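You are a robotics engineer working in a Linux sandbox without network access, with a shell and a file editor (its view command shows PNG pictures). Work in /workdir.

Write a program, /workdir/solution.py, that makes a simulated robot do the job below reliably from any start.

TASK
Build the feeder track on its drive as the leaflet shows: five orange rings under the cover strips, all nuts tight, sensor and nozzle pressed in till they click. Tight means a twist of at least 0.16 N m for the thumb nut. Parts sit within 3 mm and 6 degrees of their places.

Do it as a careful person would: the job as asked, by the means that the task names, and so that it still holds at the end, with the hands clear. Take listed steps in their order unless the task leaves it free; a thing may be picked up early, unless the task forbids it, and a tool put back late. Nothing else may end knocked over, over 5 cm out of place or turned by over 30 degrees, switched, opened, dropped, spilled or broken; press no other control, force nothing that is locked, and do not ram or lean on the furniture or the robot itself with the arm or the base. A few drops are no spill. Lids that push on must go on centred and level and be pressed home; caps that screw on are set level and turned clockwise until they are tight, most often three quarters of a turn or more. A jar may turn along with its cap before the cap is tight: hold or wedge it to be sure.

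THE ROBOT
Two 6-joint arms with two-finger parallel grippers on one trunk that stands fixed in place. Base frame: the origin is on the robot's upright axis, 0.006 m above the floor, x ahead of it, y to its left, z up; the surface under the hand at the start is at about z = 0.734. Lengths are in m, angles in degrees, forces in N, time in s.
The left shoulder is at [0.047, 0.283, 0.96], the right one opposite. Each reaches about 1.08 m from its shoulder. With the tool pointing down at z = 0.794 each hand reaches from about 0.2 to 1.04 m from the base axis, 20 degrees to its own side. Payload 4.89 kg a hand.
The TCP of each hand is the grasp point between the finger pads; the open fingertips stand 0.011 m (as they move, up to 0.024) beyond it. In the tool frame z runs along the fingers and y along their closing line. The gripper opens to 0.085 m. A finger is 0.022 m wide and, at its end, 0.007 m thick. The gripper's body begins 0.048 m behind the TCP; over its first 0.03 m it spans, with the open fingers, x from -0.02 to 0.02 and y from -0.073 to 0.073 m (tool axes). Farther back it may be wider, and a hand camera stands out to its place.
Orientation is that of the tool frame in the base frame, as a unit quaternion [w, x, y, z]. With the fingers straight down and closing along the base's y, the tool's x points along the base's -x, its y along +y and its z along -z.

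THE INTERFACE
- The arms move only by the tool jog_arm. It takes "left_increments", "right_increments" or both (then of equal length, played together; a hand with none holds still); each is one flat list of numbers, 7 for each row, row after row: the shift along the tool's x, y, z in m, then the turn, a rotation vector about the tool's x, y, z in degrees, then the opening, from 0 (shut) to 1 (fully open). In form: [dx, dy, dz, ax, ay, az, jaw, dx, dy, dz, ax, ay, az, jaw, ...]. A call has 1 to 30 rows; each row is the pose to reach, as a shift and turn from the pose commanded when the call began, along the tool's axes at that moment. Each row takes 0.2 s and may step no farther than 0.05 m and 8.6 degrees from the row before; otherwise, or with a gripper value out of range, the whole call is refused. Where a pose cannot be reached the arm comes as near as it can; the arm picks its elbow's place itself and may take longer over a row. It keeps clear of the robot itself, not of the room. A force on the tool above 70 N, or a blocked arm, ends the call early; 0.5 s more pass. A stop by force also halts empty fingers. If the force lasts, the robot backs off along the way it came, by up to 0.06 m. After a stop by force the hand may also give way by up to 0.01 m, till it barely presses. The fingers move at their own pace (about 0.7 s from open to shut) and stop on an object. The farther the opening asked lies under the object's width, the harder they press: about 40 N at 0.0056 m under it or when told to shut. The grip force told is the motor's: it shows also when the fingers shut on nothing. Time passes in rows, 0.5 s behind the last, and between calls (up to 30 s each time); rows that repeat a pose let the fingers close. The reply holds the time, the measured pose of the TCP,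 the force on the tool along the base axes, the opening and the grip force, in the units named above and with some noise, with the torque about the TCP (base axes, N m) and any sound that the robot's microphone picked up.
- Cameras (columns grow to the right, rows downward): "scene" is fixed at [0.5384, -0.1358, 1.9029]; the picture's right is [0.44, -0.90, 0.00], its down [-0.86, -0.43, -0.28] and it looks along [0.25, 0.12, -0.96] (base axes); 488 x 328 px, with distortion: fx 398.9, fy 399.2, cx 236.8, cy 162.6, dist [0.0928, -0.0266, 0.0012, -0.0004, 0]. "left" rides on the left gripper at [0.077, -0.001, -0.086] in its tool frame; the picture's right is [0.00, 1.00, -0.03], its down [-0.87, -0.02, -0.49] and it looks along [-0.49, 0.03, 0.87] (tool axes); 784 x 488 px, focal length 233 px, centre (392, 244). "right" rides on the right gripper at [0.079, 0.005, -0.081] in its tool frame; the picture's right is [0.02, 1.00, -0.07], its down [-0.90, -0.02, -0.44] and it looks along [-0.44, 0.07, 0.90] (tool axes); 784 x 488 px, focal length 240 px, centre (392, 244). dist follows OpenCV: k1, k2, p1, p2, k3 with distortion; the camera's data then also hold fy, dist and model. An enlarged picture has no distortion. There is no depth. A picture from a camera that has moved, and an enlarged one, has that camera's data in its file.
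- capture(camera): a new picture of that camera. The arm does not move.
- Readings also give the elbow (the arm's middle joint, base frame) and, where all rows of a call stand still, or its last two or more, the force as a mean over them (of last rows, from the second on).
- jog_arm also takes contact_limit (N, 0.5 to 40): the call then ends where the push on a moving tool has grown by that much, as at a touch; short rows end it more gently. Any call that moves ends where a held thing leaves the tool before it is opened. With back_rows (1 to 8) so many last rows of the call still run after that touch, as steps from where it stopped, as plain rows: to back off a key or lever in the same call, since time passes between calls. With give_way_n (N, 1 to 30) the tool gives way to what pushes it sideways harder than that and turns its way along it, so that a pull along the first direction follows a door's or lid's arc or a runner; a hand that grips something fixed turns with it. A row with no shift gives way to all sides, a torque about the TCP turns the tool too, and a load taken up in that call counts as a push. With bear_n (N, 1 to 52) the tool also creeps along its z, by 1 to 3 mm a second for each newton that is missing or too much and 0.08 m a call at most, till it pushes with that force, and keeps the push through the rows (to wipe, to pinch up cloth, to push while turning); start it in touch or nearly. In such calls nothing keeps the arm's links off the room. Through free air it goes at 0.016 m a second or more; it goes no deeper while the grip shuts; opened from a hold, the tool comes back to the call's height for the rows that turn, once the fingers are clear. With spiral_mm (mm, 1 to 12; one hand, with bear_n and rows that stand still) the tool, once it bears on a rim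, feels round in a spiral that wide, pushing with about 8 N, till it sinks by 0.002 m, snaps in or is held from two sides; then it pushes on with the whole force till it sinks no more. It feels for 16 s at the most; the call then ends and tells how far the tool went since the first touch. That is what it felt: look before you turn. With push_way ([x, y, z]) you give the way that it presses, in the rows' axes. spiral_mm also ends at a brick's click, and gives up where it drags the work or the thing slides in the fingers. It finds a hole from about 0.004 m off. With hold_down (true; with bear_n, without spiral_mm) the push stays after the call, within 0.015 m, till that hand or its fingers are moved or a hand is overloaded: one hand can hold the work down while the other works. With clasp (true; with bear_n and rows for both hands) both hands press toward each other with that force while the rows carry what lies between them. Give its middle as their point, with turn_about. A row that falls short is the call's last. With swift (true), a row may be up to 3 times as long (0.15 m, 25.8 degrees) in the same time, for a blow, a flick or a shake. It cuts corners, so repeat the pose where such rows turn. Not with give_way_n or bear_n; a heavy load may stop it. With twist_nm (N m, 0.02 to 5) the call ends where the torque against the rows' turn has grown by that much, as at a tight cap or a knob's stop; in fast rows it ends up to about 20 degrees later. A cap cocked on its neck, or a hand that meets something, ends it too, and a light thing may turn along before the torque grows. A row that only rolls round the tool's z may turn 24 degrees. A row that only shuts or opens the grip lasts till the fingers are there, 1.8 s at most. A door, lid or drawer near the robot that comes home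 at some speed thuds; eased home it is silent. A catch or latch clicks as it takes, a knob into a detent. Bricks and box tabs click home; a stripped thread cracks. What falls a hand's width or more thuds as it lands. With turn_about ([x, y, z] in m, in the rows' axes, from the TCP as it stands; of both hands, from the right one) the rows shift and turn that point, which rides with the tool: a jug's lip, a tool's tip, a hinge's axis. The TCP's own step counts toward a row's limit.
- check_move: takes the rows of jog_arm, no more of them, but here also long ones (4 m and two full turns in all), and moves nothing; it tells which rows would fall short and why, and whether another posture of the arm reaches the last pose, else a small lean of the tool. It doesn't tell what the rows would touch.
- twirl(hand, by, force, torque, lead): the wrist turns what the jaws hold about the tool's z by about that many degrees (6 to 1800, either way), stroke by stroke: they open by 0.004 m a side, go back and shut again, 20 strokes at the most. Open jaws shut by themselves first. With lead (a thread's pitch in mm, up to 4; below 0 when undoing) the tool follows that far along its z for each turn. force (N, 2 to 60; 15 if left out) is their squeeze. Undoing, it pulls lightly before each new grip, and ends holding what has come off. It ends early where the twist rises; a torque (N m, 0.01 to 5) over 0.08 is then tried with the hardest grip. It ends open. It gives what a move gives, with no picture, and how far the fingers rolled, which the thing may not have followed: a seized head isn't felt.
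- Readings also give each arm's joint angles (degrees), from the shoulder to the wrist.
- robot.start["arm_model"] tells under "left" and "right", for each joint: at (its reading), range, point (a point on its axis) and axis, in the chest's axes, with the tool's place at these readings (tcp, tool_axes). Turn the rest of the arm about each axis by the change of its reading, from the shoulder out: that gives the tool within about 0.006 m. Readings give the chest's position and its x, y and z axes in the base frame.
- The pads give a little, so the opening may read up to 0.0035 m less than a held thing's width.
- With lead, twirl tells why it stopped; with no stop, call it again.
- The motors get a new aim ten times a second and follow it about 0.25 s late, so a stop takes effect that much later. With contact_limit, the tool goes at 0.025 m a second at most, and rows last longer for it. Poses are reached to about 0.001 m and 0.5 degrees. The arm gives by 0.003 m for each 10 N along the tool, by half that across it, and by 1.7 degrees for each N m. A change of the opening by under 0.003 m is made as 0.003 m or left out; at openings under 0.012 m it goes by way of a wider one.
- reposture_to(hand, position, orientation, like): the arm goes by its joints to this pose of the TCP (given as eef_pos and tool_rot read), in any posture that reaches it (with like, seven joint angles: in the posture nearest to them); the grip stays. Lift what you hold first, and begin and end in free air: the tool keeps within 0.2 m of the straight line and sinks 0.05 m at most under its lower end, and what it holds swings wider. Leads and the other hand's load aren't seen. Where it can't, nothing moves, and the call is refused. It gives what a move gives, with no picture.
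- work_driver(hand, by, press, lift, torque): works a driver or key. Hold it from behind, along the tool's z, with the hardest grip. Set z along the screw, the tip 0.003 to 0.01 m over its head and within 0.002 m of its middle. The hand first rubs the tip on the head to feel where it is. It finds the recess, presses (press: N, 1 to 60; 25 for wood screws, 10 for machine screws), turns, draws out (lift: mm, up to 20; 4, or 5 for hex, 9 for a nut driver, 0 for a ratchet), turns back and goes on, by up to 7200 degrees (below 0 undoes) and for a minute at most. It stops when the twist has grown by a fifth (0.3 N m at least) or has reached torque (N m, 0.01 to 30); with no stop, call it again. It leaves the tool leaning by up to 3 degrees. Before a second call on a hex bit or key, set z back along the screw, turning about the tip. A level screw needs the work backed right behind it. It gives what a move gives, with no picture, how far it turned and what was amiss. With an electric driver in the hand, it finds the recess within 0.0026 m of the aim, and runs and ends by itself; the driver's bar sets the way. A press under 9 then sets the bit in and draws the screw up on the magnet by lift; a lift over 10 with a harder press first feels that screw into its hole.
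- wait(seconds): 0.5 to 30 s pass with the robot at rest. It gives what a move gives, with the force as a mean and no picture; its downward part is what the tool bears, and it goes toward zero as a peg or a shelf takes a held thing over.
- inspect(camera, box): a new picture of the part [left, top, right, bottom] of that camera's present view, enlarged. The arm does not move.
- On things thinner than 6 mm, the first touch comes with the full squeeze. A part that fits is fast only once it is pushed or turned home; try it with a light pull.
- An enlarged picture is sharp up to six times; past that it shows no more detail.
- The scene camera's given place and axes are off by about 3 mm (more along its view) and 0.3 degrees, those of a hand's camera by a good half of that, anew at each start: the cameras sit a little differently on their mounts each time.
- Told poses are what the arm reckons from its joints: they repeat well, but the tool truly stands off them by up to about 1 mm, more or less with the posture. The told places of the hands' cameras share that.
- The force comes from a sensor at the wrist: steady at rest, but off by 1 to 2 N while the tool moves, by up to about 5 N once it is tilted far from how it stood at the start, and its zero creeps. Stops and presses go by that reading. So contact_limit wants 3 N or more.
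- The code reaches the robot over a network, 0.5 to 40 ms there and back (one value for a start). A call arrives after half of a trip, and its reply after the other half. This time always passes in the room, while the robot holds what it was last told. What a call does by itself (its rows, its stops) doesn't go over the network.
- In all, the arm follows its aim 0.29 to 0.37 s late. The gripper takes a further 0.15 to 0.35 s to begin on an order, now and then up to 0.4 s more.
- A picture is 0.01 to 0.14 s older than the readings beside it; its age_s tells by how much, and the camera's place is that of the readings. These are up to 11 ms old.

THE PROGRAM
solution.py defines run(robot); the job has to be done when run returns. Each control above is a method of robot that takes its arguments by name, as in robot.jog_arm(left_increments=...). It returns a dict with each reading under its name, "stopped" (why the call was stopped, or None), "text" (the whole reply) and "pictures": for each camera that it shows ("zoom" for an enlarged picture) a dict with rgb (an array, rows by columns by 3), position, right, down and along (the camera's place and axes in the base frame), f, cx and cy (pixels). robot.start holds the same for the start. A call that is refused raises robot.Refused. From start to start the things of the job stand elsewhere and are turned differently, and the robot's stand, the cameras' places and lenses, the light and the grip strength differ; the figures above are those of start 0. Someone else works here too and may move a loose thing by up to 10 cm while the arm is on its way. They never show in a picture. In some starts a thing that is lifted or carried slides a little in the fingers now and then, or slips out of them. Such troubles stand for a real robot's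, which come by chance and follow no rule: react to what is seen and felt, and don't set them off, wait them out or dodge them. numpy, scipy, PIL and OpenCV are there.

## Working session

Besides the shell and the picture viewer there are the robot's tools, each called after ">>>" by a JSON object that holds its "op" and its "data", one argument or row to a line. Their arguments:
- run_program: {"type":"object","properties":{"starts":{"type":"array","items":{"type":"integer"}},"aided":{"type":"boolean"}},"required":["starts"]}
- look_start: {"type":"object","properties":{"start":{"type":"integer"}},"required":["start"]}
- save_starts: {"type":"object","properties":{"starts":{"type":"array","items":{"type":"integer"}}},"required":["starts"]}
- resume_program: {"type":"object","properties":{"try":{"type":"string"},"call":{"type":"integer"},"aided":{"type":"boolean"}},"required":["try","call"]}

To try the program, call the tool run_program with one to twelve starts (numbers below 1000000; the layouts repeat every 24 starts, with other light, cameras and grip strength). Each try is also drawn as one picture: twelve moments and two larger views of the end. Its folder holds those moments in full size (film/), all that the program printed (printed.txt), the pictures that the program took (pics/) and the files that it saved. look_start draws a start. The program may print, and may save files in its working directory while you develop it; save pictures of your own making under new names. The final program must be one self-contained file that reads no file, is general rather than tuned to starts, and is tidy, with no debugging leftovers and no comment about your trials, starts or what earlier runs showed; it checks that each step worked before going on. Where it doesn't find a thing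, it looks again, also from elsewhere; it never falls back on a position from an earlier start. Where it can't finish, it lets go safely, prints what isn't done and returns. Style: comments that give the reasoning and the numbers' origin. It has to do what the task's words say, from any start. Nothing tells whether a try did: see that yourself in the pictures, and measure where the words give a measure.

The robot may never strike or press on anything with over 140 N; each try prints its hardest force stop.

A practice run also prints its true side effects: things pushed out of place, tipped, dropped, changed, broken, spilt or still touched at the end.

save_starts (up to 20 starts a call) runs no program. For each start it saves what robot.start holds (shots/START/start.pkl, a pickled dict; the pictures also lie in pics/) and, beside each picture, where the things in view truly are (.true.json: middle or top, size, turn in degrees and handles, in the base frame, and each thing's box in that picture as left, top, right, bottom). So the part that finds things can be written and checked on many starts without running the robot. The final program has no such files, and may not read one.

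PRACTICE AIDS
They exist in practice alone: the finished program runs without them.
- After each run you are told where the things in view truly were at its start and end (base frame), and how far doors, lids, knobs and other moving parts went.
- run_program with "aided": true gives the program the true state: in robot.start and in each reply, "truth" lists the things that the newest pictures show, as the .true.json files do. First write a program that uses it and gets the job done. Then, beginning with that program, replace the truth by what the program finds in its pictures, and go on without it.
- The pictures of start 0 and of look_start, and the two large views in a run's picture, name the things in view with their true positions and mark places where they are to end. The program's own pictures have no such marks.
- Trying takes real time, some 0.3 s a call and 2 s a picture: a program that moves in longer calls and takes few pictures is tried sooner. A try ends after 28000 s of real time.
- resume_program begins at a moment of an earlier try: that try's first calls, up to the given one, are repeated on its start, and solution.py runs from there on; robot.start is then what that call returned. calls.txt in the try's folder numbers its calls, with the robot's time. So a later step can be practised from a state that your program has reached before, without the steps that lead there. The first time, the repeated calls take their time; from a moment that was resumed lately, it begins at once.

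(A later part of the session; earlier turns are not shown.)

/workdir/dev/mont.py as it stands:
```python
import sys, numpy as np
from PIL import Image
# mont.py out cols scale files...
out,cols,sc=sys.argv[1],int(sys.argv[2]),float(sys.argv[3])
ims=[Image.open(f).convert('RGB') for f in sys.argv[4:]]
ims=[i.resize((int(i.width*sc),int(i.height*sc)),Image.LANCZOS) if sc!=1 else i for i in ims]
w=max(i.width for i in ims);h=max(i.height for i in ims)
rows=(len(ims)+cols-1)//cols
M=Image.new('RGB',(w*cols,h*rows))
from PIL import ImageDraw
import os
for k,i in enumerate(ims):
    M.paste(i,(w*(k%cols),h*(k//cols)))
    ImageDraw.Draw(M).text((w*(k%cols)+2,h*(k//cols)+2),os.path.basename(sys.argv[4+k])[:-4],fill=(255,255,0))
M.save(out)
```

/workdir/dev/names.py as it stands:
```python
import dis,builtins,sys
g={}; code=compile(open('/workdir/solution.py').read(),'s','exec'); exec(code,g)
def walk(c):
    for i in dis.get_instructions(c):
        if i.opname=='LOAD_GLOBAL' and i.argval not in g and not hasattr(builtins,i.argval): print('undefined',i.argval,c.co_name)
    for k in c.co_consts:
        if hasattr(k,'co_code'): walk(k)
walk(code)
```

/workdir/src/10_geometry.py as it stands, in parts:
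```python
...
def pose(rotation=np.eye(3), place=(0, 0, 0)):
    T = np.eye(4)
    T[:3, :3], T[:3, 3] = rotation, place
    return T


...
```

```bash
cd /workdir && cat > dev/rp <<'EOF'
#!/bin/bash
# dev/rp RUN from to : short replies
awk -v a=$2 -v b=$3 '$1>=a && $1<=b' /workdir/runs/$1/replies.txt | sed -E "s/(left|right)_(tool_rot|contact_force|moment|grip_width|finger_force)/\2/g; s/; (left|right) joints allow[^;]*//; s/; (left|right)_mean force[^;]*//; s/; stops so far[^;]*//; s/; the commanded pose.*//; s/jog_arm //; s/time: //; s/_eef_pos//; s/contact_force/F/; s/tool_rot/q/; s/grip_width/w/; s/finger_force/g/; s/moment/M/; s/, /,/g; s/the force on the tool //; s/ \((left|right) hand\)//; s/'push_way[^}]*//" | cut -c1-230
EOF
chmod +x dev/rp; n=$(grep "passed its limit" runs/023_start51/replies.txt | cut -d' ' -f1); dev/rp 023_start51 $((n-3)) $((n+1)); dev/rp 023_start51 400 404;  dev/rp 023_start51 436 440; dev/lg 023_start55 440 560 "plan|gripped" | cut -c1-150; python3 dev/mont.py /tmp/a.png 2 0.9 runs/023_start51/d0401_hover* runs/023_start51/d0437_hover* runs/023_start51/d0485_hover* runs/023_start51/map.png
```

```text
461 {} | 850.5; right: [0.935,-0.179,0.8063]; q: [-0.148,0.735,0.655,0.094]; F: [12.3,-2.2,17.4]; M: [-0.2,1.52,0.29]; w: 0.0131; g: 0.4
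462 {} | 851.8; right: [0.9372,-0.1786,0.8049]; q: [-0.145,0.731,0.659,0.102]; F: [16.8,-3.6,26.4]; M: [-0.34,2.34,0.52]; w: 0.0136; g: 2.1
463 {} | 853.2; right: [0.9398,-0.1792,0.8037]; q: [-0.137,0.732,0.659,0.109]; F: [17.5,-7.8,29.1]; M: [-0.25,2.63,0.75]; w: 0.0136; g: 3.1
464 {} | 854.5; right: [0.9385,-0.1815,0.8009]; q: [-0.152,0.732,0.659,0.086]; F: [3.2,1.1,2.7]; M: [-0.2,0.3,0.13]; w: 0.0157; g: 0.6; stopped in row 4: passed its limit at 285 N (the readings are from after the stop)
465 {'contact_limit': 4} | 855.8; right: [0.9406,-0.1797,0.8006]; q: [-0.138,0.73,0.66,0.112]; F: [1.8,-1.8,1.9]; M: [0.18,0.27,0.0]; w: 0.0125; g: 0.3; stopped in row 4: changed by as much as was asked
400 {} | 747.5; right: [0.935,-0.1776,0.809]; q: [0.104,-0.655,0.735,0.14]; F: [0.3,-1.7,0.7]; M: [0.17,0.07,-0.02]; w: 0.012; g: 0.1
402 {} | 749.2; right: [0.9351,-0.1776,0.798]; q: [0.104,-0.655,0.735,0.141]; F: [0.2,-0.9,0.5]; M: [0.06,0.05,0.01]; w: 0.012; g: 0.0
403 {'contact_limit': 4} | 750.5; right: [0.9344,-0.178,0.7948]; q: [0.103,-0.656,0.735,0.141]; F: [0.2,-1.4,0.7]; M: [0.11,0.04,-0.04]; w: 0.012; g: 0.1; stopped in row 4: changed by as much as was asked
404 {'contact_limit': 4} | 751.7; right: [0.9344,-0.1771,0.7946]; q: [0.103,-0.656,0.734,0.143]; F: [0.7,-1.9,0.4]; M: [0.21,0.11,0.0]; w: 0.012; g: 0.1; stopped in row 3: changed by as much as was asked
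436 {} | 806.3; right: [0.9346,-0.1768,0.8086]; q: [-0.144,0.739,0.656,0.056]; F: [0.1,-0.9,-0.9]; M: [0.12,0.08,-0.04]; w: 0.0128; g: 0.1
438 {} | 808.0; right: [0.9356,-0.1767,0.7985]; q: [-0.144,0.739,0.656,0.056]; F: [0.2,-1.6,0.0]; M: [0.17,0.08,-0.03]; w: 0.0128; g: 0.1
439 {'contact_limit': 4} | 809.1; right: [0.9343,-0.1772,0.7985]; q: [-0.146,0.739,0.656,0.052]; F: [3.0,-0.5,2.2]; M: [0.01,0.37,-0.01]; w: 0.0128; g: 0.0; stopped in row 3: changed by as much as was asked
440 {'contact_limit': 4} | 810.2; right: [0.9339,-0.1773,0.7988]; q: [-0.146,0.738,0.657,0.053]; F: [2.4,-2.7,2.3]; M: [0.25,0.35,0.03]; w: 0.0128; g: 0.3; stopped in row 3: changed by as much as was asked
443  gripped 0.0169 0.0124 0.0026 [-0.5 1.1 -1.1] [-2.83 -0. -16.7 ][0.1 0.01 -0.22]
449  plan left True 20.865 22.5425 15.9987
454  gripped 0.0007 0.0029 0.0026 [0.1 0.2 2.5] [-0.06 -0.7 -0.18][0.05 -0.28 0.24]
475  plan left True 10.8194 12.0 11.9987
480  gripped 0.0152 0.0127 0.0026 [-1.7 1. 0.5] [3.09 -0.09 -14.93][-0.47 0.07 -0.18]
485  plan left True 14.8194 12.0 11.9987
490  gripped 0.0141 0.0127 0.0026 [-4. 0.6 0.6] [-2.4 0.55 -13.9 ][0.33 -0.21 0.22]
495  plan left True 14.8194 12.0 11.9987
500  gripped 0.0164 0.0127 0.0026 [-2.1 1.1 0.5] [3.03 0.26 -16.07][-0.25 0.12 0.14]
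505  plan left True 18.8194 12.0 11.9987
510  gripped 0.0144 0.0127 0.0026 [-1.8 1.4 0.1] [-2.31 0.46 -14.2 ][0.21 -0.28 -0.04]
515  plan right True 16.0298 7.207 6.0013
521  gripped 0.0155 0.0124 0.0026 [-1.8 -0.6 -1. ] [-1.49 -0.39 -15.43][-0.12 -0.06 0.12]
526  plan left True 18.8194 12.0 11.9987
532  gripped 0.0165 0.0127 0.0026 [-1.4 0.9 0.1] [3.47 -0.27 -16.1 ][-0.09 -0.05 -0.1 ]
537  plan left True 22.8194 12.0 11.9987
543  gripped 0.0147 0.0127 0.0026 [-2.3 0.7 0.9] [-2.81 0.08 -14.47][0.35 -0.06 0.28]
548  plan right True 19.6876 7.207 6.0013
554  gripped 0.0161 0.0124 0.0026 [-0.6 0.7 -0.9] [1.36 -0.66 -16.05][0.51 -0.06 0.05]
```

View /tmp/a.png

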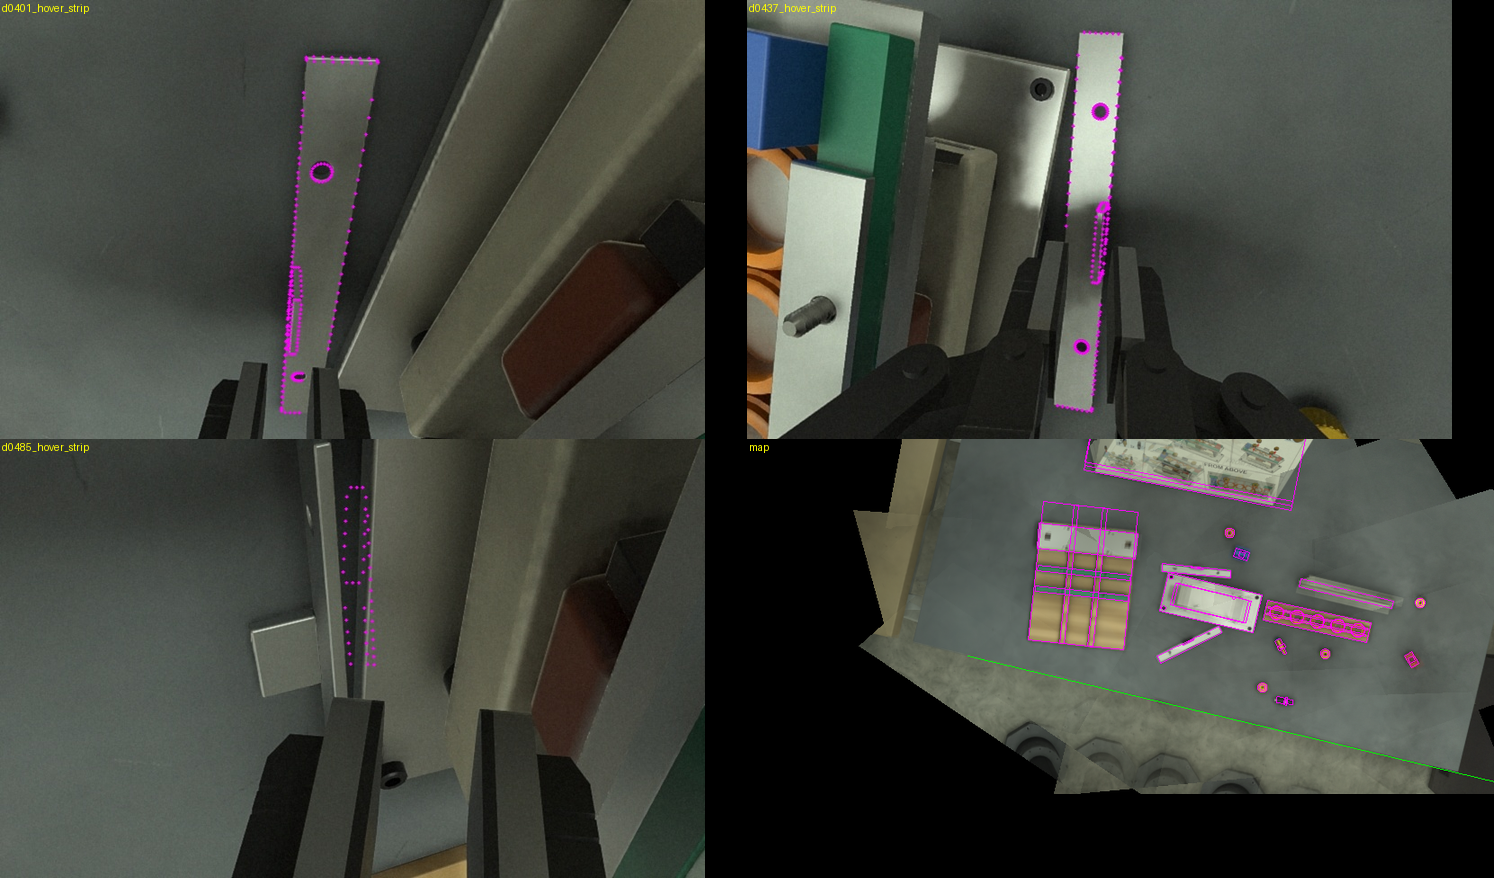

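```bash
cd /workdir && dev/lg 023_start52 70 100 "examine|TROUBLE|plan|look_for|hover|gripped" | cut -c1-150; dev/rp 023_start52 75 80; echo; grep -h -E "\] (press|touch)" runs/023_*/log.txt | awk '{gsub(/[\[\]]/," "); if($3=="touch") printf "\n%.1f:", $6; else printf " %s:%.1f", $4,$7}'; echo; for r in 48:stop 53:stop; do s=${r%:*}; a=$(grep -m1 "step 3" runs/023_start$s/log.txt | tr -d '[' | cut -d' ' -f1); b=$(grep -m1 "step 4" runs/023_start$s/log.txt | tr -d '[' | cut -d' ' -f1); echo $s; dev/lg 023_start$s $a $b "examine|TROUBLE|plan|look_for|load|lowered|track|DROP|gripped" | cut -c1-135; done
```

```text
73  examine bed [0.9672] [0.3 0.1 0.1] tilt 0.2 err [0.5 -0.1 0.9] tilt 0
73  plan left True 41.9855 8.5406 3.007
76  hover 0.9308 err [0.4 -0.1 0.8] tilt 0
79  gripped 0.0005 0.0 0.0629 [-1.1 -0.9 4.7] [-0.94 4.34 -12.63][-1.1 0.25 0.05]
79  TROUBLE the fingers did not get hold of the part
84  examine bed [0.0689, 0.1927, 0.1674] [17.1 6.1 12.6] tilt 1.8 err [-16.4 4. 13.4] tilt 11
92  look_for bed 1.0428 [1.0421 0.3352 0.753 ] from [1.0084 0.3329 0.7357] err [0.1 0.2 -1. ] tilt 11
92  TROUBLE the part was not where it had been
97  examine bed [0.96] [-0.2 -0. 1.1] tilt 11.0 err [-0.1 0.2 0.1] tilt 11
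97  TROUBLE no hand can get at the part
75 {} | 191.1; left: [1.0031,0.3145,0.8013]; q: [0.067,0.688,0.722,0.032]; F: [-0.6,-0.3,1.0]; M: [0.04,-0.05,0.01]; w: 0.0705; g: 0.1
77 {} | 192.6; left: [1.004,0.3144,0.7911]; q: [0.067,0.688,0.722,0.032]; F: [-0.7,-0.2,0.8]; M: [0.03,-0.08,0.01]; w: 0.0705; g: 0.1
78 {'contact_limit': 4} | 195.0; left: [1.0068,0.3146,0.7698]; q: [0.067,0.688,0.722,0.033]; F: [-0.6,0.0,1.2]; M: [0.01,-0.06,0.01]; w: 0.0705; g: 0.0
79 {} | 196.8; left: [1.0098,0.3143,0.783]; q: [0.072,0.688,0.721,0.041]; F: [-1.1,-0.9,4.7]; M: [0.0,0.05,0.0]; w: 0.0; g: 37.1; stopped in row 1: the held thing left the tool
80 {} | 198.6; left: [1.0047,0.3144,0.8137]; q: [0.073,0.688,0.721,0.04]; F: [-0.3,-0.6,0.5]; M: [0.09,-0.01,0.0]; w: 0.0; g: 37.7


-0.2: 15:-0.9 28:-2.3 40:-6.9
-1.0: 15:-1.2 28:-2.2
-0.7: 15:-1.9 28:-6.9
-0.4: 15:-0.6 28:-1.6
0.1: 15:-4.5 28:-6.4 40:-9.9
-0.1: 15:-0.4 28:-1.0
-0.4: 15:-1.6 28:-6.5
-0.0: 15:-0.3 28:-1.6
-1.0: 15:-2.6 28:-6.9
-0.5: 15:-1.7
48
156  examine rail [0.8817] [-0.3 0.1 0.3] tilt 0.3 err [-0.7 0.1 0.6] tilt 0
162  examine stop [0.9248] [1.2 -0.2 -0.7] tilt 0.7 err [0.4 0.3 0.8] tilt 0
162  plan right True 3.5231 3.0 2.9978
168  gripped 0.0004 0.0297 0.0293 [0.7 -0.3 0.2] [-0.11 -0.37 -0.12][-0.17 0.33 -0.19]
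173  track 0.6604 [-0.02 -0.29 0.06][-0. 0. 0.03]
175  load 0.8271 0.8271 [-0.38 0.01 0.06] [0.2 -0.4 -0. ] err [-0.9 0.8 0.3] tilt 0
179  lowered 8.4481 [-0.1 0.28] [1.2 -0.3 0.3]
181  load 0.8255 0.8255 [-0.16 0.01 0.13] [0.1 -0.1 -0. ] err [-1.1 0.4 0.4] tilt 0
185  lowered 8.3481 [1.01 -0.11] [1. 0.4 -0.3]
187  load 0.826 0.826 [-0.17 -0. 0.15] [0.1 -0.1 -0.1] err [-0.6 -0.4 0.2] tilt 0
192  lowered 5.8481 [-0.49 -0.03] [1.1 0.6 -0.8]
194  load 0.8274 0.8274 [-0.17 -0.01 0.16] [0.1 -0.1 -0.1] err [-0.9 -0. -0.1] tilt 0
200  lowered 8.6481 [-2.5 0.26] [1.4 0.6 0.2]
202  load 0.8297 0.8297 [-0.15 -0.01 0.14] [0.1 0. 0. ] err [-1. -0.4 0.3] tilt 0
209  lowered 5.8481 [-0.59 -1.03] [1.8 -0.3 -1.5]
211  load 0.8277 0.8277 [-0.16 0.01 0.15] [0.1 -0.1 -0. ] err [-0.4 0.2 -0.1] tilt 0
215  lowered 8.5481 [-1.49 -0.13] [0.2 0.3 0.1]
217  load 0.8308 0.8308 [-0.15 -0.01 0.13] [0.2 -0. -0.1] err [-0.6 0.2 0.2] tilt 0
222  lowered 8.4481 [0.5 0.88] [0.8 0.9 0.9]
224  load 0.8279 0.8279 [-0.15 0.02 0.12] [0.2 -0.1 -0. ] err [-0.3 -0.4 0.3] tilt 0
230  lowered 8.3481 [0.61 -0.62] [1.2 0.4 0.5]
232  load 0.8289 0.8289 [-0.15 0. 0.12] [0.1 -0.1 -0. ] err [-1. -0.3 0.3] tilt 0
236  lowered 8.4481 [-1.1 0.87] [0.8 0.3 -0.7]
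238  load 0.8303 0.8303 [-0.15 -0.01 0.12] [0.2 0. -0. ] err [-0.4 -0.5 0.2] tilt 0
245  lowered 8.6481 [1.71 -0.01] [1.3 1.1 -0.6]
247  load 0.8276 0.8276 [-0.16 -0. 0.13] [0.1 -0.1 -0. ] err [-1.2 -0.1 -0.1] tilt 0
247  TROUBLE the part does not go down into its seat
249  DROP stopped in row 7 (right hand): the held thing left the tool; the commanded pose is now the measured one [0.7708 -0.0552 0.762
259  look_for stop 1.0328 [0.748 -0.0607 0.7443] from [0.7708 -0.0552 0.734 ] err [-1. 0.3 1.3] tilt 90
265  examine stop [0.8956] [0.6 -0.4 -1.1] tilt 90.0 err [-0.5 -0.1 0.2] tilt 90
265  plan left False 79.2859 35.0 55.0
270  gripped 0.0002 0.0297 0.0293 [1. -0.7 -0.1] [-0.06 0.05 -0.24][0.17 -0.17 0.13]
272  load 0.8101 0.8101 [-0.05 -0. 0.33] [-0. 0.1 0. ] err [-0.2 -0.1 -0.2] tilt 90
280  examine stop [0.9229] [0.3 0.1 0.5] tilt 0.4 err [-0.2 0.1 0.4] tilt 0
280  plan right True 2.0009 0.0 0.0028
287  gripped 0.0005 0.0183 0.0183 [0.8 0.7 -0.1] [0.36 -0.22 -0.11][-0.19 0.45 -0.04]
292  track 0.8473 [-0.22 -0.68 -0.02][0. 0. -0.24]
294  load SLID 0.7822 0.6114 [-0.25 -0.04 3.1 ] [-0. -0.1 0. ] err [-0.5 0.2 0.4] tilt 1
298  lowered 8.006 [0.65 0.43] [0.7 -0.7 1.2]
300  load 0.8062 0.8062 [-0.1 -0. 0.1] [0. -0.1 0. ] err [-0.6 0.2 0.3] tilt 1
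303  lowered -0.094 [-0.54 0.11] [0.6 -0.6 5.8]
309  examine stop [0.9179] [-0.4 0.6 0.1] tilt 0.4 err [-0.3 0.5 0.2] tilt 0
53
152  examine rail [0.8783] [-0.1 0.5 0.4] tilt 0.9 err [0.2 0.6 -0.2] tilt 0
156  examine stop [0.3358, 0.3359, 0.2654] [0.6 -1.5 -0.9] tilt 0.3 (far)
165  look_for stop 1.0371 [0.7333 -0.1138 0.7581] from [0.6921 -0.0388 0.7474] err [0.3 0.2 0.1] tilt 90
165  TROUBLE the part was not where it had been
170  examine stop [0.8793] [-0. -0.2 -0. ] tilt 89.6 err [0.3 0. 0.1] tilt 90
170  plan left False 104.8738 0.0 0.0
177  gripped 0.0006 0.0301 0.0297 [-0.3 0.2 0. ] [0.52 -0.36 0.14][0.24 -0.08 0.15]
179  load 0.7889 0.7889 [0.03 0.02 0.29] [-0.1 0. -0. ] err [0.2 -0.4 0. ] tilt 90
187  examine stop [0.8441] [-0.2 -0.4 -0.4] tilt 89.8 err [-0.1 0.2 -0.4] tilt 90
187  plan left False 102.8735 50.0 40.0
192  gripped 0.0004 0.0301 0.0297 [0.7 -2. 1.2] [0.11 -0.3 -0.29][0.04 0.06 0.14]
194  load SLID 0.6615 0.6386 [0.1 0.03 2. ] [-0.1 -0.8 0.2] err [0.1 0.1 -2.5] tilt 90
203  examine stop [0.9239] [1.1 2.6 0.5] tilt 0.5 err [0.2 0.3 0.6] tilt 0
203  plan right True 2.0015 0.0 0.0048
212  gripped 0.0003 0.0189 0.0186 [-0.5 0.1 -0.1] [-0.13 -0.19 -0.32][0.11 -0.03 -0.01]
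217  track 0.8351 [0.01 0.71 -0.03][0. -0. 0.15]
219  load 0.7727 0.7727 [-0.22 -0.06 -0.05] [-0.1 0.2 -0. ] err [0.4 0.2 0.1] tilt 0
223  lowered 6.3696 [-0.17 -0.13] [0.7 0.9 -0.8]
225  load 0.7826 0.7826 [-0.06 0. 0.06] [0. 0. -0.] err [0.1 0.5 0.4] tilt 0
228  lowered 9.3696 [1.53 0.2 ] [0.9 0.5 1.2]
230  load 0.7715 0.7715 [-0.08 -0.02 0.09] [-0. 0.1 0. ] err [-0.3 -0.3 0.1] tilt 0
233  lowered 9.5696 [-1.37 -0.05] [0. 0.7 0.8]
235  load 0.772 0.772 [-0.08 -0. 0.1 ] [0. 0.2 -0. ] err [0.1 0.1 -0.1] tilt 1
239  lowered 6.4696 [-0.08 0.37] [0. 0.8 0.2]
241  load 0.7789 0.7789 [-0.05 -0.01 0.06] [-0. 0.1 0. ] err [-0. -0.3 0.4] tilt 0
244  lowered 9.2696 [0.65 -1.02] [1.3 1.1 0.5]
246  load 0.7773 0.7773 [-0.08 -0.01 0.11] [0. 0.2 -0. ] err [0.2 -0.4 0.1] tilt 0
252  lowered 9.5696 [1.11 1.19] [0.5 0.5 0.8]
254  load 0.7783 0.7783 [-0.06 -0.01 0.09] [0. 0.2 -0. ] err [0.4 0.5 0.6] tilt 0
257  lowered 9.6696 [-1.14 -1.55] [0.6 -0.1 -1.4]
259  load 0.7736 0.7736 [-0.07 -0.01 0.07] [0. 0. -0.] err [0.3 -0.3 0.5] tilt 0
263  lowered 9.5696 [-0.78 0.56] [0.8 0.4 0.8]
265  load 0.7813 0.7813 [-0.07 -0. 0.1 ] [0.1 0.2 -0. ] err [-0.2 0.2 -0.1] tilt 0
268  lowered 9.4696 [1.03 -0.11] [0.7 0.5 -0.6]
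270  load 0.781 0.781 [-0.08 0. 0.11] [0. 0.1 -0. ] err [-0.4 0.3 0.6] tilt 0
273  lowered 9.2696 [-0.35 -1.04] [0.9 1. -1.3]
275  load 0.7856 0.7856 [-0.07 -0.02 0.1 ] [0. 0.2 -0. ] err [0.3 -0.5 -0. ] tilt 0
275  TROUBLE the part does not go down into its seat
284  examine stop [0.9146] [-0.2 0.5 -0.1] tilt 0.4 err [-0.2 0.8 0.6] tilt 0
284  plan right True 2.0015 0.0 0.0048
291  gripped 0.0004 0.0301 0.0297 [-0.1 0.2 -0.3] [0.12 0.1 -0.48][-0.11 -0. -0.03]
296  track 0.5752 [-0.89 0.47 -0.47][-0. 0. 0.05]
298  load 0.8099 0.8099 [-0.28 -0.07 -0.03] [0.4 -0.3 -0.4] err [0.2 0.1 0.7] tilt 1
301  lowered 9.6691 [0. 0.73] [0.9 0.8 1.3]
303  load 0.8116 0.8116 [-0.18 -0.02 0.12] [0.1 -0.3 -0.1] err [0.1 0.4 0. ] tilt 0
310  lowered 1.3691 [-0.28 -0.08] [1.1 0.7 -0.9]
316  examine stop [0.8859] [-0. -0.7 1.4] tilt 0.6 err [0.1 -0.4 0.6] tilt 0
```

```bash
cd /workdir && ls && wc -l src/*.py && cat build.sh && ls dev runs | head -100
```

```text
build.sh
data
dev
pics
runs
shots
solution.py
src
start0
    98 src/10_geometry.py
   113 src/20_shapes.py
    95 src/25_parts.py
   295 src/30_vision.py
    50 src/35_relief.py
   264 src/40_arm.py
   284 src/50_survey.py
   240 src/60_scene.py
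   209 src/70_grips.py
   233 src/80_handler.py
   309 src/85_builder.py
  2190 total
#!/bin/bash
# ./build.sh [extra dev file] : development build;  ./build.sh final : tidy build
cd /workdir
if [ "$1" = final ]; then cat src/*.py | grep -v '#DEV' > solution.py; else cat src/*.py dev/devhooks.py "$@" > solution.py; fi
python3 -c "exec(compile(open('solution.py').read(),'solution.py','exec'))" && wc -l solution.py
python3 dev/names.py
dev:
base0.py
det.py
devhooks.py
dims.py
draw.py
drops.py
ed.py
fingers.py
guard.py
hand0.py
lg
lib.py
mem.py
mk.sh
mont.py
mounts.py
names.py
plans.py
rp
t_dead.py
t_leaf.py
t_nut.py
t_peck.py
t_res.py
t_run.py
t_survey.py
why.py

runs:
002_start0
003_start0
005_start0
006_start0
007_start0
007_start1
007_start10
007_start11
007_start2
007_start3
007_start4
007_start5
007_start6
007_start7
007_start8
007_start9
008_start24
008_start25
008_start26
008_start27
008_start28
008_start29
008_start30
008_start31
008_start32
008_start33
008_start34
008_start35
009_start3
009_start8
010_start1
011_start1
012_start1
013_start1
014_start1
015_start1
016_start1
017_start1
018_start1
019_start1
020_start1
021_start3
021_start8
022_start48
022_start49
022_start50
022_start51
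022_start52
022_start53
022_start54
022_start55
022_start56
022_start57
022_start58
022_start59
023_start48
023_start49
023_start50
023_start51
023_start52
023_start53
023_start55
023_start57
```

```bash
cd /workdir && cat src/10_geometry.py src/20_shapes.py src/25_parts.py
```

```text
import collections
import copy
import functools
import itertools

import cv2
import numpy as np
from scipy import ndimage
from scipy.spatial.transform import Rotation

MM = 0.001
X, Y, Z = np.eye(3)


# ----------------------------------------------------------------------------------------------
# Poses: 4 x 4 matrices; lengths in m, angles in degrees
# ----------------------------------------------------------------------------------------------

def pose(rotation=np.eye(3), place=(0, 0, 0)):
    T = np.eye(4)
    T[:3, :3], T[:3, 3] = rotation, place
    return T


def shift(*place):
    return pose(place=np.ravel(place))


def turn(axis, degrees):
    x, y, z = axis
    K = np.array([[0, -z, y], [z, 0, -x], [-y, x, 0]])
    a = np.radians(degrees)
    return pose(np.eye(3) + np.sin(a) * K + (1 - np.cos(a)) * K @ K)


def inverse(T):
    return pose(T[:3, :3].T, -T[:3, :3].T @ T[:3, 3])


def apply(T, points):
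    return np.asarray(points) @ T[:3, :3].T + T[:3, 3]


def unit(v):
    return v / np.maximum(np.linalg.norm(v, axis=-1, keepdims=True), 1e-12)


def dot(a, b):
    return (a * b).sum(-1)


def angle(a, b):
    return float(np.degrees(np.arccos(np.clip(unit(a) @ unit(b), -1, 1))))


def heading(v):
    return float(np.degrees(np.arctan2(v[1], v[0])))


def wrap(degrees):
    return (degrees + 180) % 360 - 180


def rotation_vector(T):
    return Rotation.from_matrix(T[:3, :3]).as_rotvec(degrees=True)


def rotation_by(vector):
    size = np.linalg.norm(vector)
    return turn(unit(np.asarray(vector, float)), size)


def apart(A, B):
    """Distance and angle between two poses."""
    cosine = (np.trace(A[:3, :3].T @ B[:3, :3]) - 1) / 2
    return np.linalg.norm(A[:3, 3] - B[:3, 3]), np.degrees(np.arccos(np.clip(cosine, -1, 1)))


def between(A, B, share):
    T = A @ rotation_by(share * rotation_vector(inverse(A) @ B))
    T[:3, 3] = A[:3, 3] + share * (B[:3, 3] - A[:3, 3])
    return T


def swing(a, b):
    """The shortest turn that takes direction a to direction b."""
    axis = np.cross(a, b)
    if np.linalg.norm(axis) < 1e-9:
        axis = np.cross(a, X if abs(a[0]) < 0.9 else Y)
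    return turn(unit(axis), angle(a, b))


def about(point, rotation):
    return shift(point) @ rotation @ shift(-np.asarray(point))


def raised(T, height):
    return shift(0, 0, height) @ T


# ----------------------------------------------------------------------------------------------
# Shapes: stacks of prisms and cylinders along z, and the edges that a camera sees of them
# ----------------------------------------------------------------------------------------------

class Prism:
    """A convex outline (anticlockwise) drawn out from z0 to z1."""

    def __init__(self, outline, z0, z1, is_round=False):
        self.outline, self.z0, self.z1, self.is_round = np.array(outline, float), z0, z1, is_round
        self.sides = np.roll(self.outline, -1, 0) - self.outline
        self.normals = unit(np.c_[self.sides[:, 1], -self.sides[:, 0]])
        self.middle = self.outline.mean(0)
        self.corners = np.array([[x, y, z] for z in (z0, z1) for x, y in self.outline])
        self.planes = np.vstack([np.c_[self.normals, np.zeros(len(self.normals))], Z, -Z])
        self.offsets = np.r_[(self.normals * self.outline).sum(1), z1, -z0]
        counts = [1 if is_round else self.samples(np.linalg.norm(s)) for s in self.sides]
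        self.side_of = np.repeat(np.arange(len(counts)), counts)
        share = np.concatenate([self.spread(n) for n in counts])
        self.rim = self.outline[self.side_of] + share[:, None] * self.sides[self.side_of]

    @staticmethod
    def samples(length):
        return int(np.clip(length / (2.1 * MM), 3, 32))

    @staticmethod
    def spread(count):
        return 0.04 + 0.92 * (np.arange(count) + 0.5) / count

    def moved(self, T):
        return Prism(self.outline @ T[:2, :2].T + T[:2, 3], self.z0 + T[2, 3], self.z1 + T[2, 3], self.is_round)

    def edges(self, eye):
        """Points on all edges, their directions, and how many of their two faces the eye sees."""
        facing = self.planes @ eye > self.offsets
        along = np.c_[unit(self.sides)[self.side_of], np.zeros(len(self.rim))]
        points = [np.c_[self.rim, np.full(len(self.rim), z)] for z in (self.z1, self.z0)]
        directions = [along, along]
        faces = [facing[self.side_of].astype(int) + cap for cap in facing[-2:]]
        if self.is_round:
            radius = np.linalg.norm(self.rim[0] - self.middle)
            to_eye = eye[:2] - self.middle
            cosine = radius / max(np.linalg.norm(to_eye), 1e-9)
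            a = np.arctan2(to_eye[1], to_eye[0]) + np.arccos(min(cosine, 1)) * np.array([-1, 1])
            posts, seen = self.middle + radius * np.c_[np.cos(a), np.sin(a)], [cosine < 1] * 2
        else:
            posts, seen = self.outline, facing[:-2].astype(int) + np.roll(facing[:-2], 1)
        zs = self.z0 + (self.z1 - self.z0) * self.spread(self.samples(self.z1 - self.z0))
        points.append(np.c_[np.repeat(posts, len(zs), 0), np.tile(zs, len(posts))])
        directions.append(np.tile(Z, (len(points[-1]), 1)))
        faces.append(np.repeat(seen, len(zs)))
        return np.vstack(points), np.vstack(directions), np.concatenate(faces)

    def depth(self, points):
        """How far points lie outside (below 0: inside)."""
        return (points @ self.planes.T - self.offsets).max(-1)

    def hides(self, points, eye, skin=0.15 * MM):
        room = self.offsets - skin - points @ self.planes.T
        rate = (eye - points) @ self.planes.T
        cut = room / np.where(np.abs(rate) < 1e-12, 1e-12, rate)
        enters = np.where(rate < 0, cut, 0).max(1)
        leaves = np.where(rate >= 0, cut, 1).min(1)
        return np.maximum(enters, 0) < np.minimum(leaves, 1)


def box(length, width, z0, z1, x=0.0, y=0.0):
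    corners = np.array([[-1, -1], [1, -1], [1, 1], [-1, 1]]) * [length / 2, width / 2]
    return Prism(corners + [x, y], z0, z1)


def disc(diameter, z0, z1, x=0.0, y=0.0):
    count = 20 if diameter < 9 * MM else 40
    a = np.arange(count) * 2 * np.pi / count
    radius = diameter / 2 / np.cos(np.pi / count)
    return Prism(radius * np.c_[np.cos(a), np.sin(a)] + [x, y], z0, z1, is_round=True)


class Shape:
    def __init__(self, solids, holes=()):
        self.solids, self.holes = list(solids), list(holes)
        self.corners = np.vstack([s.corners for s in self.solids])
        self.low, self.high = self.corners.min(0), self.corners.max(0)
        self.middle, self.size = (self.low + self.high) / 2, self.high - self.low
        self.is_long = self.size[0] > 0.1
        volumes = [cv2.contourArea(np.float32(s.outline)) * (s.z1 - s.z0) for s in self.solids]
        self.centroid = np.average([s.corners.mean(0) for s in self.solids], 0, volumes)
        self.skin = np.vstack([self.corners] + [np.c_[s.rim, np.full(len(s.rim), z)]
                                                for s in self.solids for z in (s.z0, s.z1)])

    def edges(self, eye):
        """The edge points in plain sight of the eye, and their directions (shape's frame)."""
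        points, directions = [], []
        for solid in self.solids:
            p, d, faces = solid.edges(eye)
            seen = faces > 0
            for other in self.solids:
                if other is not solid and seen.any():
                    seen[seen] = ~other.hides(p[seen], eye)
            points.append(p[seen])
            directions.append(d[seen])
        for hole in self.holes:
            p, d, _ = hole.edges(eye)
            n = len(hole.rim)
            mouth = slice(0, n) if eye[2] > hole.z1 else slice(n, 2 * n)
            p, d = p[mouth], d[mouth]
            seen = np.full(n, abs(unit(eye - p[0])[2]) > 0.25)
            for solid in self.solids:
                seen &= ~solid.hides(p, eye)
            points.append(p[seen])
            directions.append(d[seen])
        return np.vstack(points), np.vstack(directions)


# ----------------------------------------------------------------------------------------------
# The kit. Sizes are in mm, measured in close pictures from several sides; the whole kit comes
# some percent larger or smaller, which the drive and the bed tell.
# ----------------------------------------------------------------------------------------------

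STUDS = [(x, y) for y in (23.1, -23.1) for x in (50, -50)]
SOCKET_X = 94           # the bed's square sockets; STOP is at +x, AIR at -x
STUD_HEIGHT, DRIVE_HEIGHT = 30.5, 78

# For each kind: how many there are; its colour and the share of its outline that has it at least;
# how well a true match scores; after how many degrees round z it looks the same (0: round); and
# the ways it can lie, as turns away from upright.
Kind = collections.namedtuple("Kind", "count colour share likeness period lies")
UPRIGHT, ON_SIDE, UPSIDE_DOWN = (X, 0), (X, 90), (X, 180)
KINDS = {
    "bed": Kind(1, "grey", 0.8, 0.9, 180, [UPRIGHT]),
    "rail": Kind(2, "green", 0.7, 0.9, 180, [UPRIGHT, ON_SIDE]),
    "holder": Kind(1, "grey", 0.7, 0.85, 180, [UPRIGHT, ON_SIDE]),
    "strip": Kind(2, "grey", 0.8, 0.85, 360, [UPRIGHT, (X, 133), (X, -90)]),
    "big rack": Kind(1, "wood", 0.45, 0.6, 180, [UPRIGHT]),
    "ring rack": Kind(1, "wood", 0.45, 0.7, 180, [UPRIGHT]),
    "stop": Kind(1, "red", 0.6, 0.85, 180, [UPRIGHT, ON_SIDE, (Y, 90), (X, 39), UPSIDE_DOWN]),
    "air": Kind(1, "blue", 0.6, 0.85, 180, [UPRIGHT, ON_SIDE, (Y, 90), (X, 39), UPSIDE_DOWN]),
    "ring": Kind(5, "orange", 0.25, 0.93, 0, [UPRIGHT, UPSIDE_DOWN]),
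    "nut": Kind(4, "brass", 0.45, 0.93, 0, [UPRIGHT, ON_SIDE, (X, 51), UPSIDE_DOWN]),
    "nozzle": Kind(1, "brass", 0.3, 0.74, 0, [UPRIGHT, (X, 93), UPSIDE_DOWN]),
    "sensor": Kind(1, "dark", 0.35, 0.76, 0, [UPRIGHT, (X, 94), UPSIDE_DOWN]),
}


@functools.lru_cache(None)
def kit_shape(kind, scale):
    """A thing's shape. Parts stand on z = 0 as built in; the drive has its top there."""
    k = scale * MM

    def slab(*sizes):
        return box(*np.multiply(sizes, k))

    def rod(*sizes):
        return disc(*np.multiply(sizes, k))

    def block(bore):
        return [slab(19.8, 31.7, 8, 30), slab(11.8, 11.8, 0.3, 8)], [rod(bore, 15, 30)]

    def rack(length, width, batten, aside, short):      # its height is the same at any size
        board, top = 6 / scale, 13.7 / scale
        return [slab(length, width, 0, board)] + [slab(length - short, batten, board, top, 0, y)
                                                  for y in (-aside, aside)], []

    return Shape(*{
        "drive": lambda: ([slab(167.5, 53.9, -11, 0), slab(223.2, 91.2, -DRIVE_HEIGHT, -70.5)]
                          + [rod(5, 0, STUD_HEIGHT, x, y) for x, y in STUDS], []),
        "drive body": lambda: ([slab(180, 52, -70, -11)]
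                               + [rod(9, -70.5, -65, x, y) for x in (-103, 103) for y in (-37, 37)], []),
        "bed": lambda: ([slab(229.5, 59, 0, 8)],
                        [rod(5.8, 0, 8, x, y) for x, y in STUDS]
                        + [slab(12.6, 12.6, 0, 8, x) for x in (-SOCKET_X, SOCKET_X)]),
        "rail": lambda: ([slab(215.5, 12.8, 0, 9)], [rod(5.8, 0, 9, x) for x in (-50, 50)]),
        "strip": lambda: ([slab(159.4, 16.8, 0, 3), slab(27.8, 2.8, 3, 17.8, 0, 7)],
                          [rod(5.8, 0, 3, x, 2) for x in (-50, 50)]),
        "stop": lambda: block(12.3),
        "air": lambda: block(8.3),
        "ring": lambda: ([rod(31.9, 0, 4.5), rod(29.5, 4.5, 6.9)], [rod(22.8, 0, 6.9)]),
        "nut": lambda: ([rod(21.6, 6, 16.6), rod(11.8, 0, 6)], [rod(5.5, 0, 16.6)]),
        "sensor": lambda: ([rod(11.8, 0.3, 14), rod(17.8, 14, 19), rod(13.8, 19, 37.9),
                            rod(9, 37.9, 42.7)], []),
        "nozzle": lambda: ([rod(7.9, 0.4, 14), rod(17, 14, 22), rod(13.8, 22, 35.8),
                            rod(12, 35.8, 38.7)], []),
        "holder": lambda: ([slab(220, 48, 0, 18)], []),
        "big rack": lambda: rack(278, 191, 9.5, 28.8, 0),
        "ring rack": lambda: rack(254, 48, 5, 8, 12),
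        # The leaflet leans back at 62 degrees from its foot at y = 0: steps that enclose it.
        "leaflet": lambda: ([slab(470, 320 - 20 * n, 0, 20 * n + 25, 0, 155) for n in range(15)], []),
    }[kind]())


# A step of the leaflet: the part, its place and turn on the drive, the height at which its foot
# meets what guides it, and the block that it goes into, if any.
Step = collections.namedtuple("Step", "name kind place yaw entry guide", defaults=[None])
STEPS = [
    Step("bed", "bed", (0, 0, 0), 0, STUD_HEIGHT),
    Step("rail 1", "rail", (0, 23.1, 8), 0, STUD_HEIGHT),
    Step("rail 2", "rail", (0, -23.1, 8), 0, STUD_HEIGHT),
    Step("stop block", "stop", (SOCKET_X, 0, 0), 0, 9),
    # The rings' places are 33 apart; half a millimetre more gives each some room to drop in.
    *(Step(f"ring {n + 1}", "ring", (33.5 * (2 - n), 0, 8), 0, 17) for n in range(5)),
    Step("air block", "air", (-SOCKET_X, 0, 0), 0, 9),
    Step("cover strip 1", "strip", (0, 21.1, 17), 0, STUD_HEIGHT),
    Step("cover strip 2", "strip", (0, -21.1, 17), 180, STUD_HEIGHT),
    *(Step(f"thumb nut {n + 1}", "nut", (x, y, 20), 0, STUD_HEIGHT) for n, (x, y) in enumerate(STUDS)),
    Step("nozzle", "nozzle", (-SOCKET_X, 0, 16), 0, 30, "air"),
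    Step("sensor", "sensor", (SOCKET_X, 0, 16), 0, 30, "stop"),
]
```

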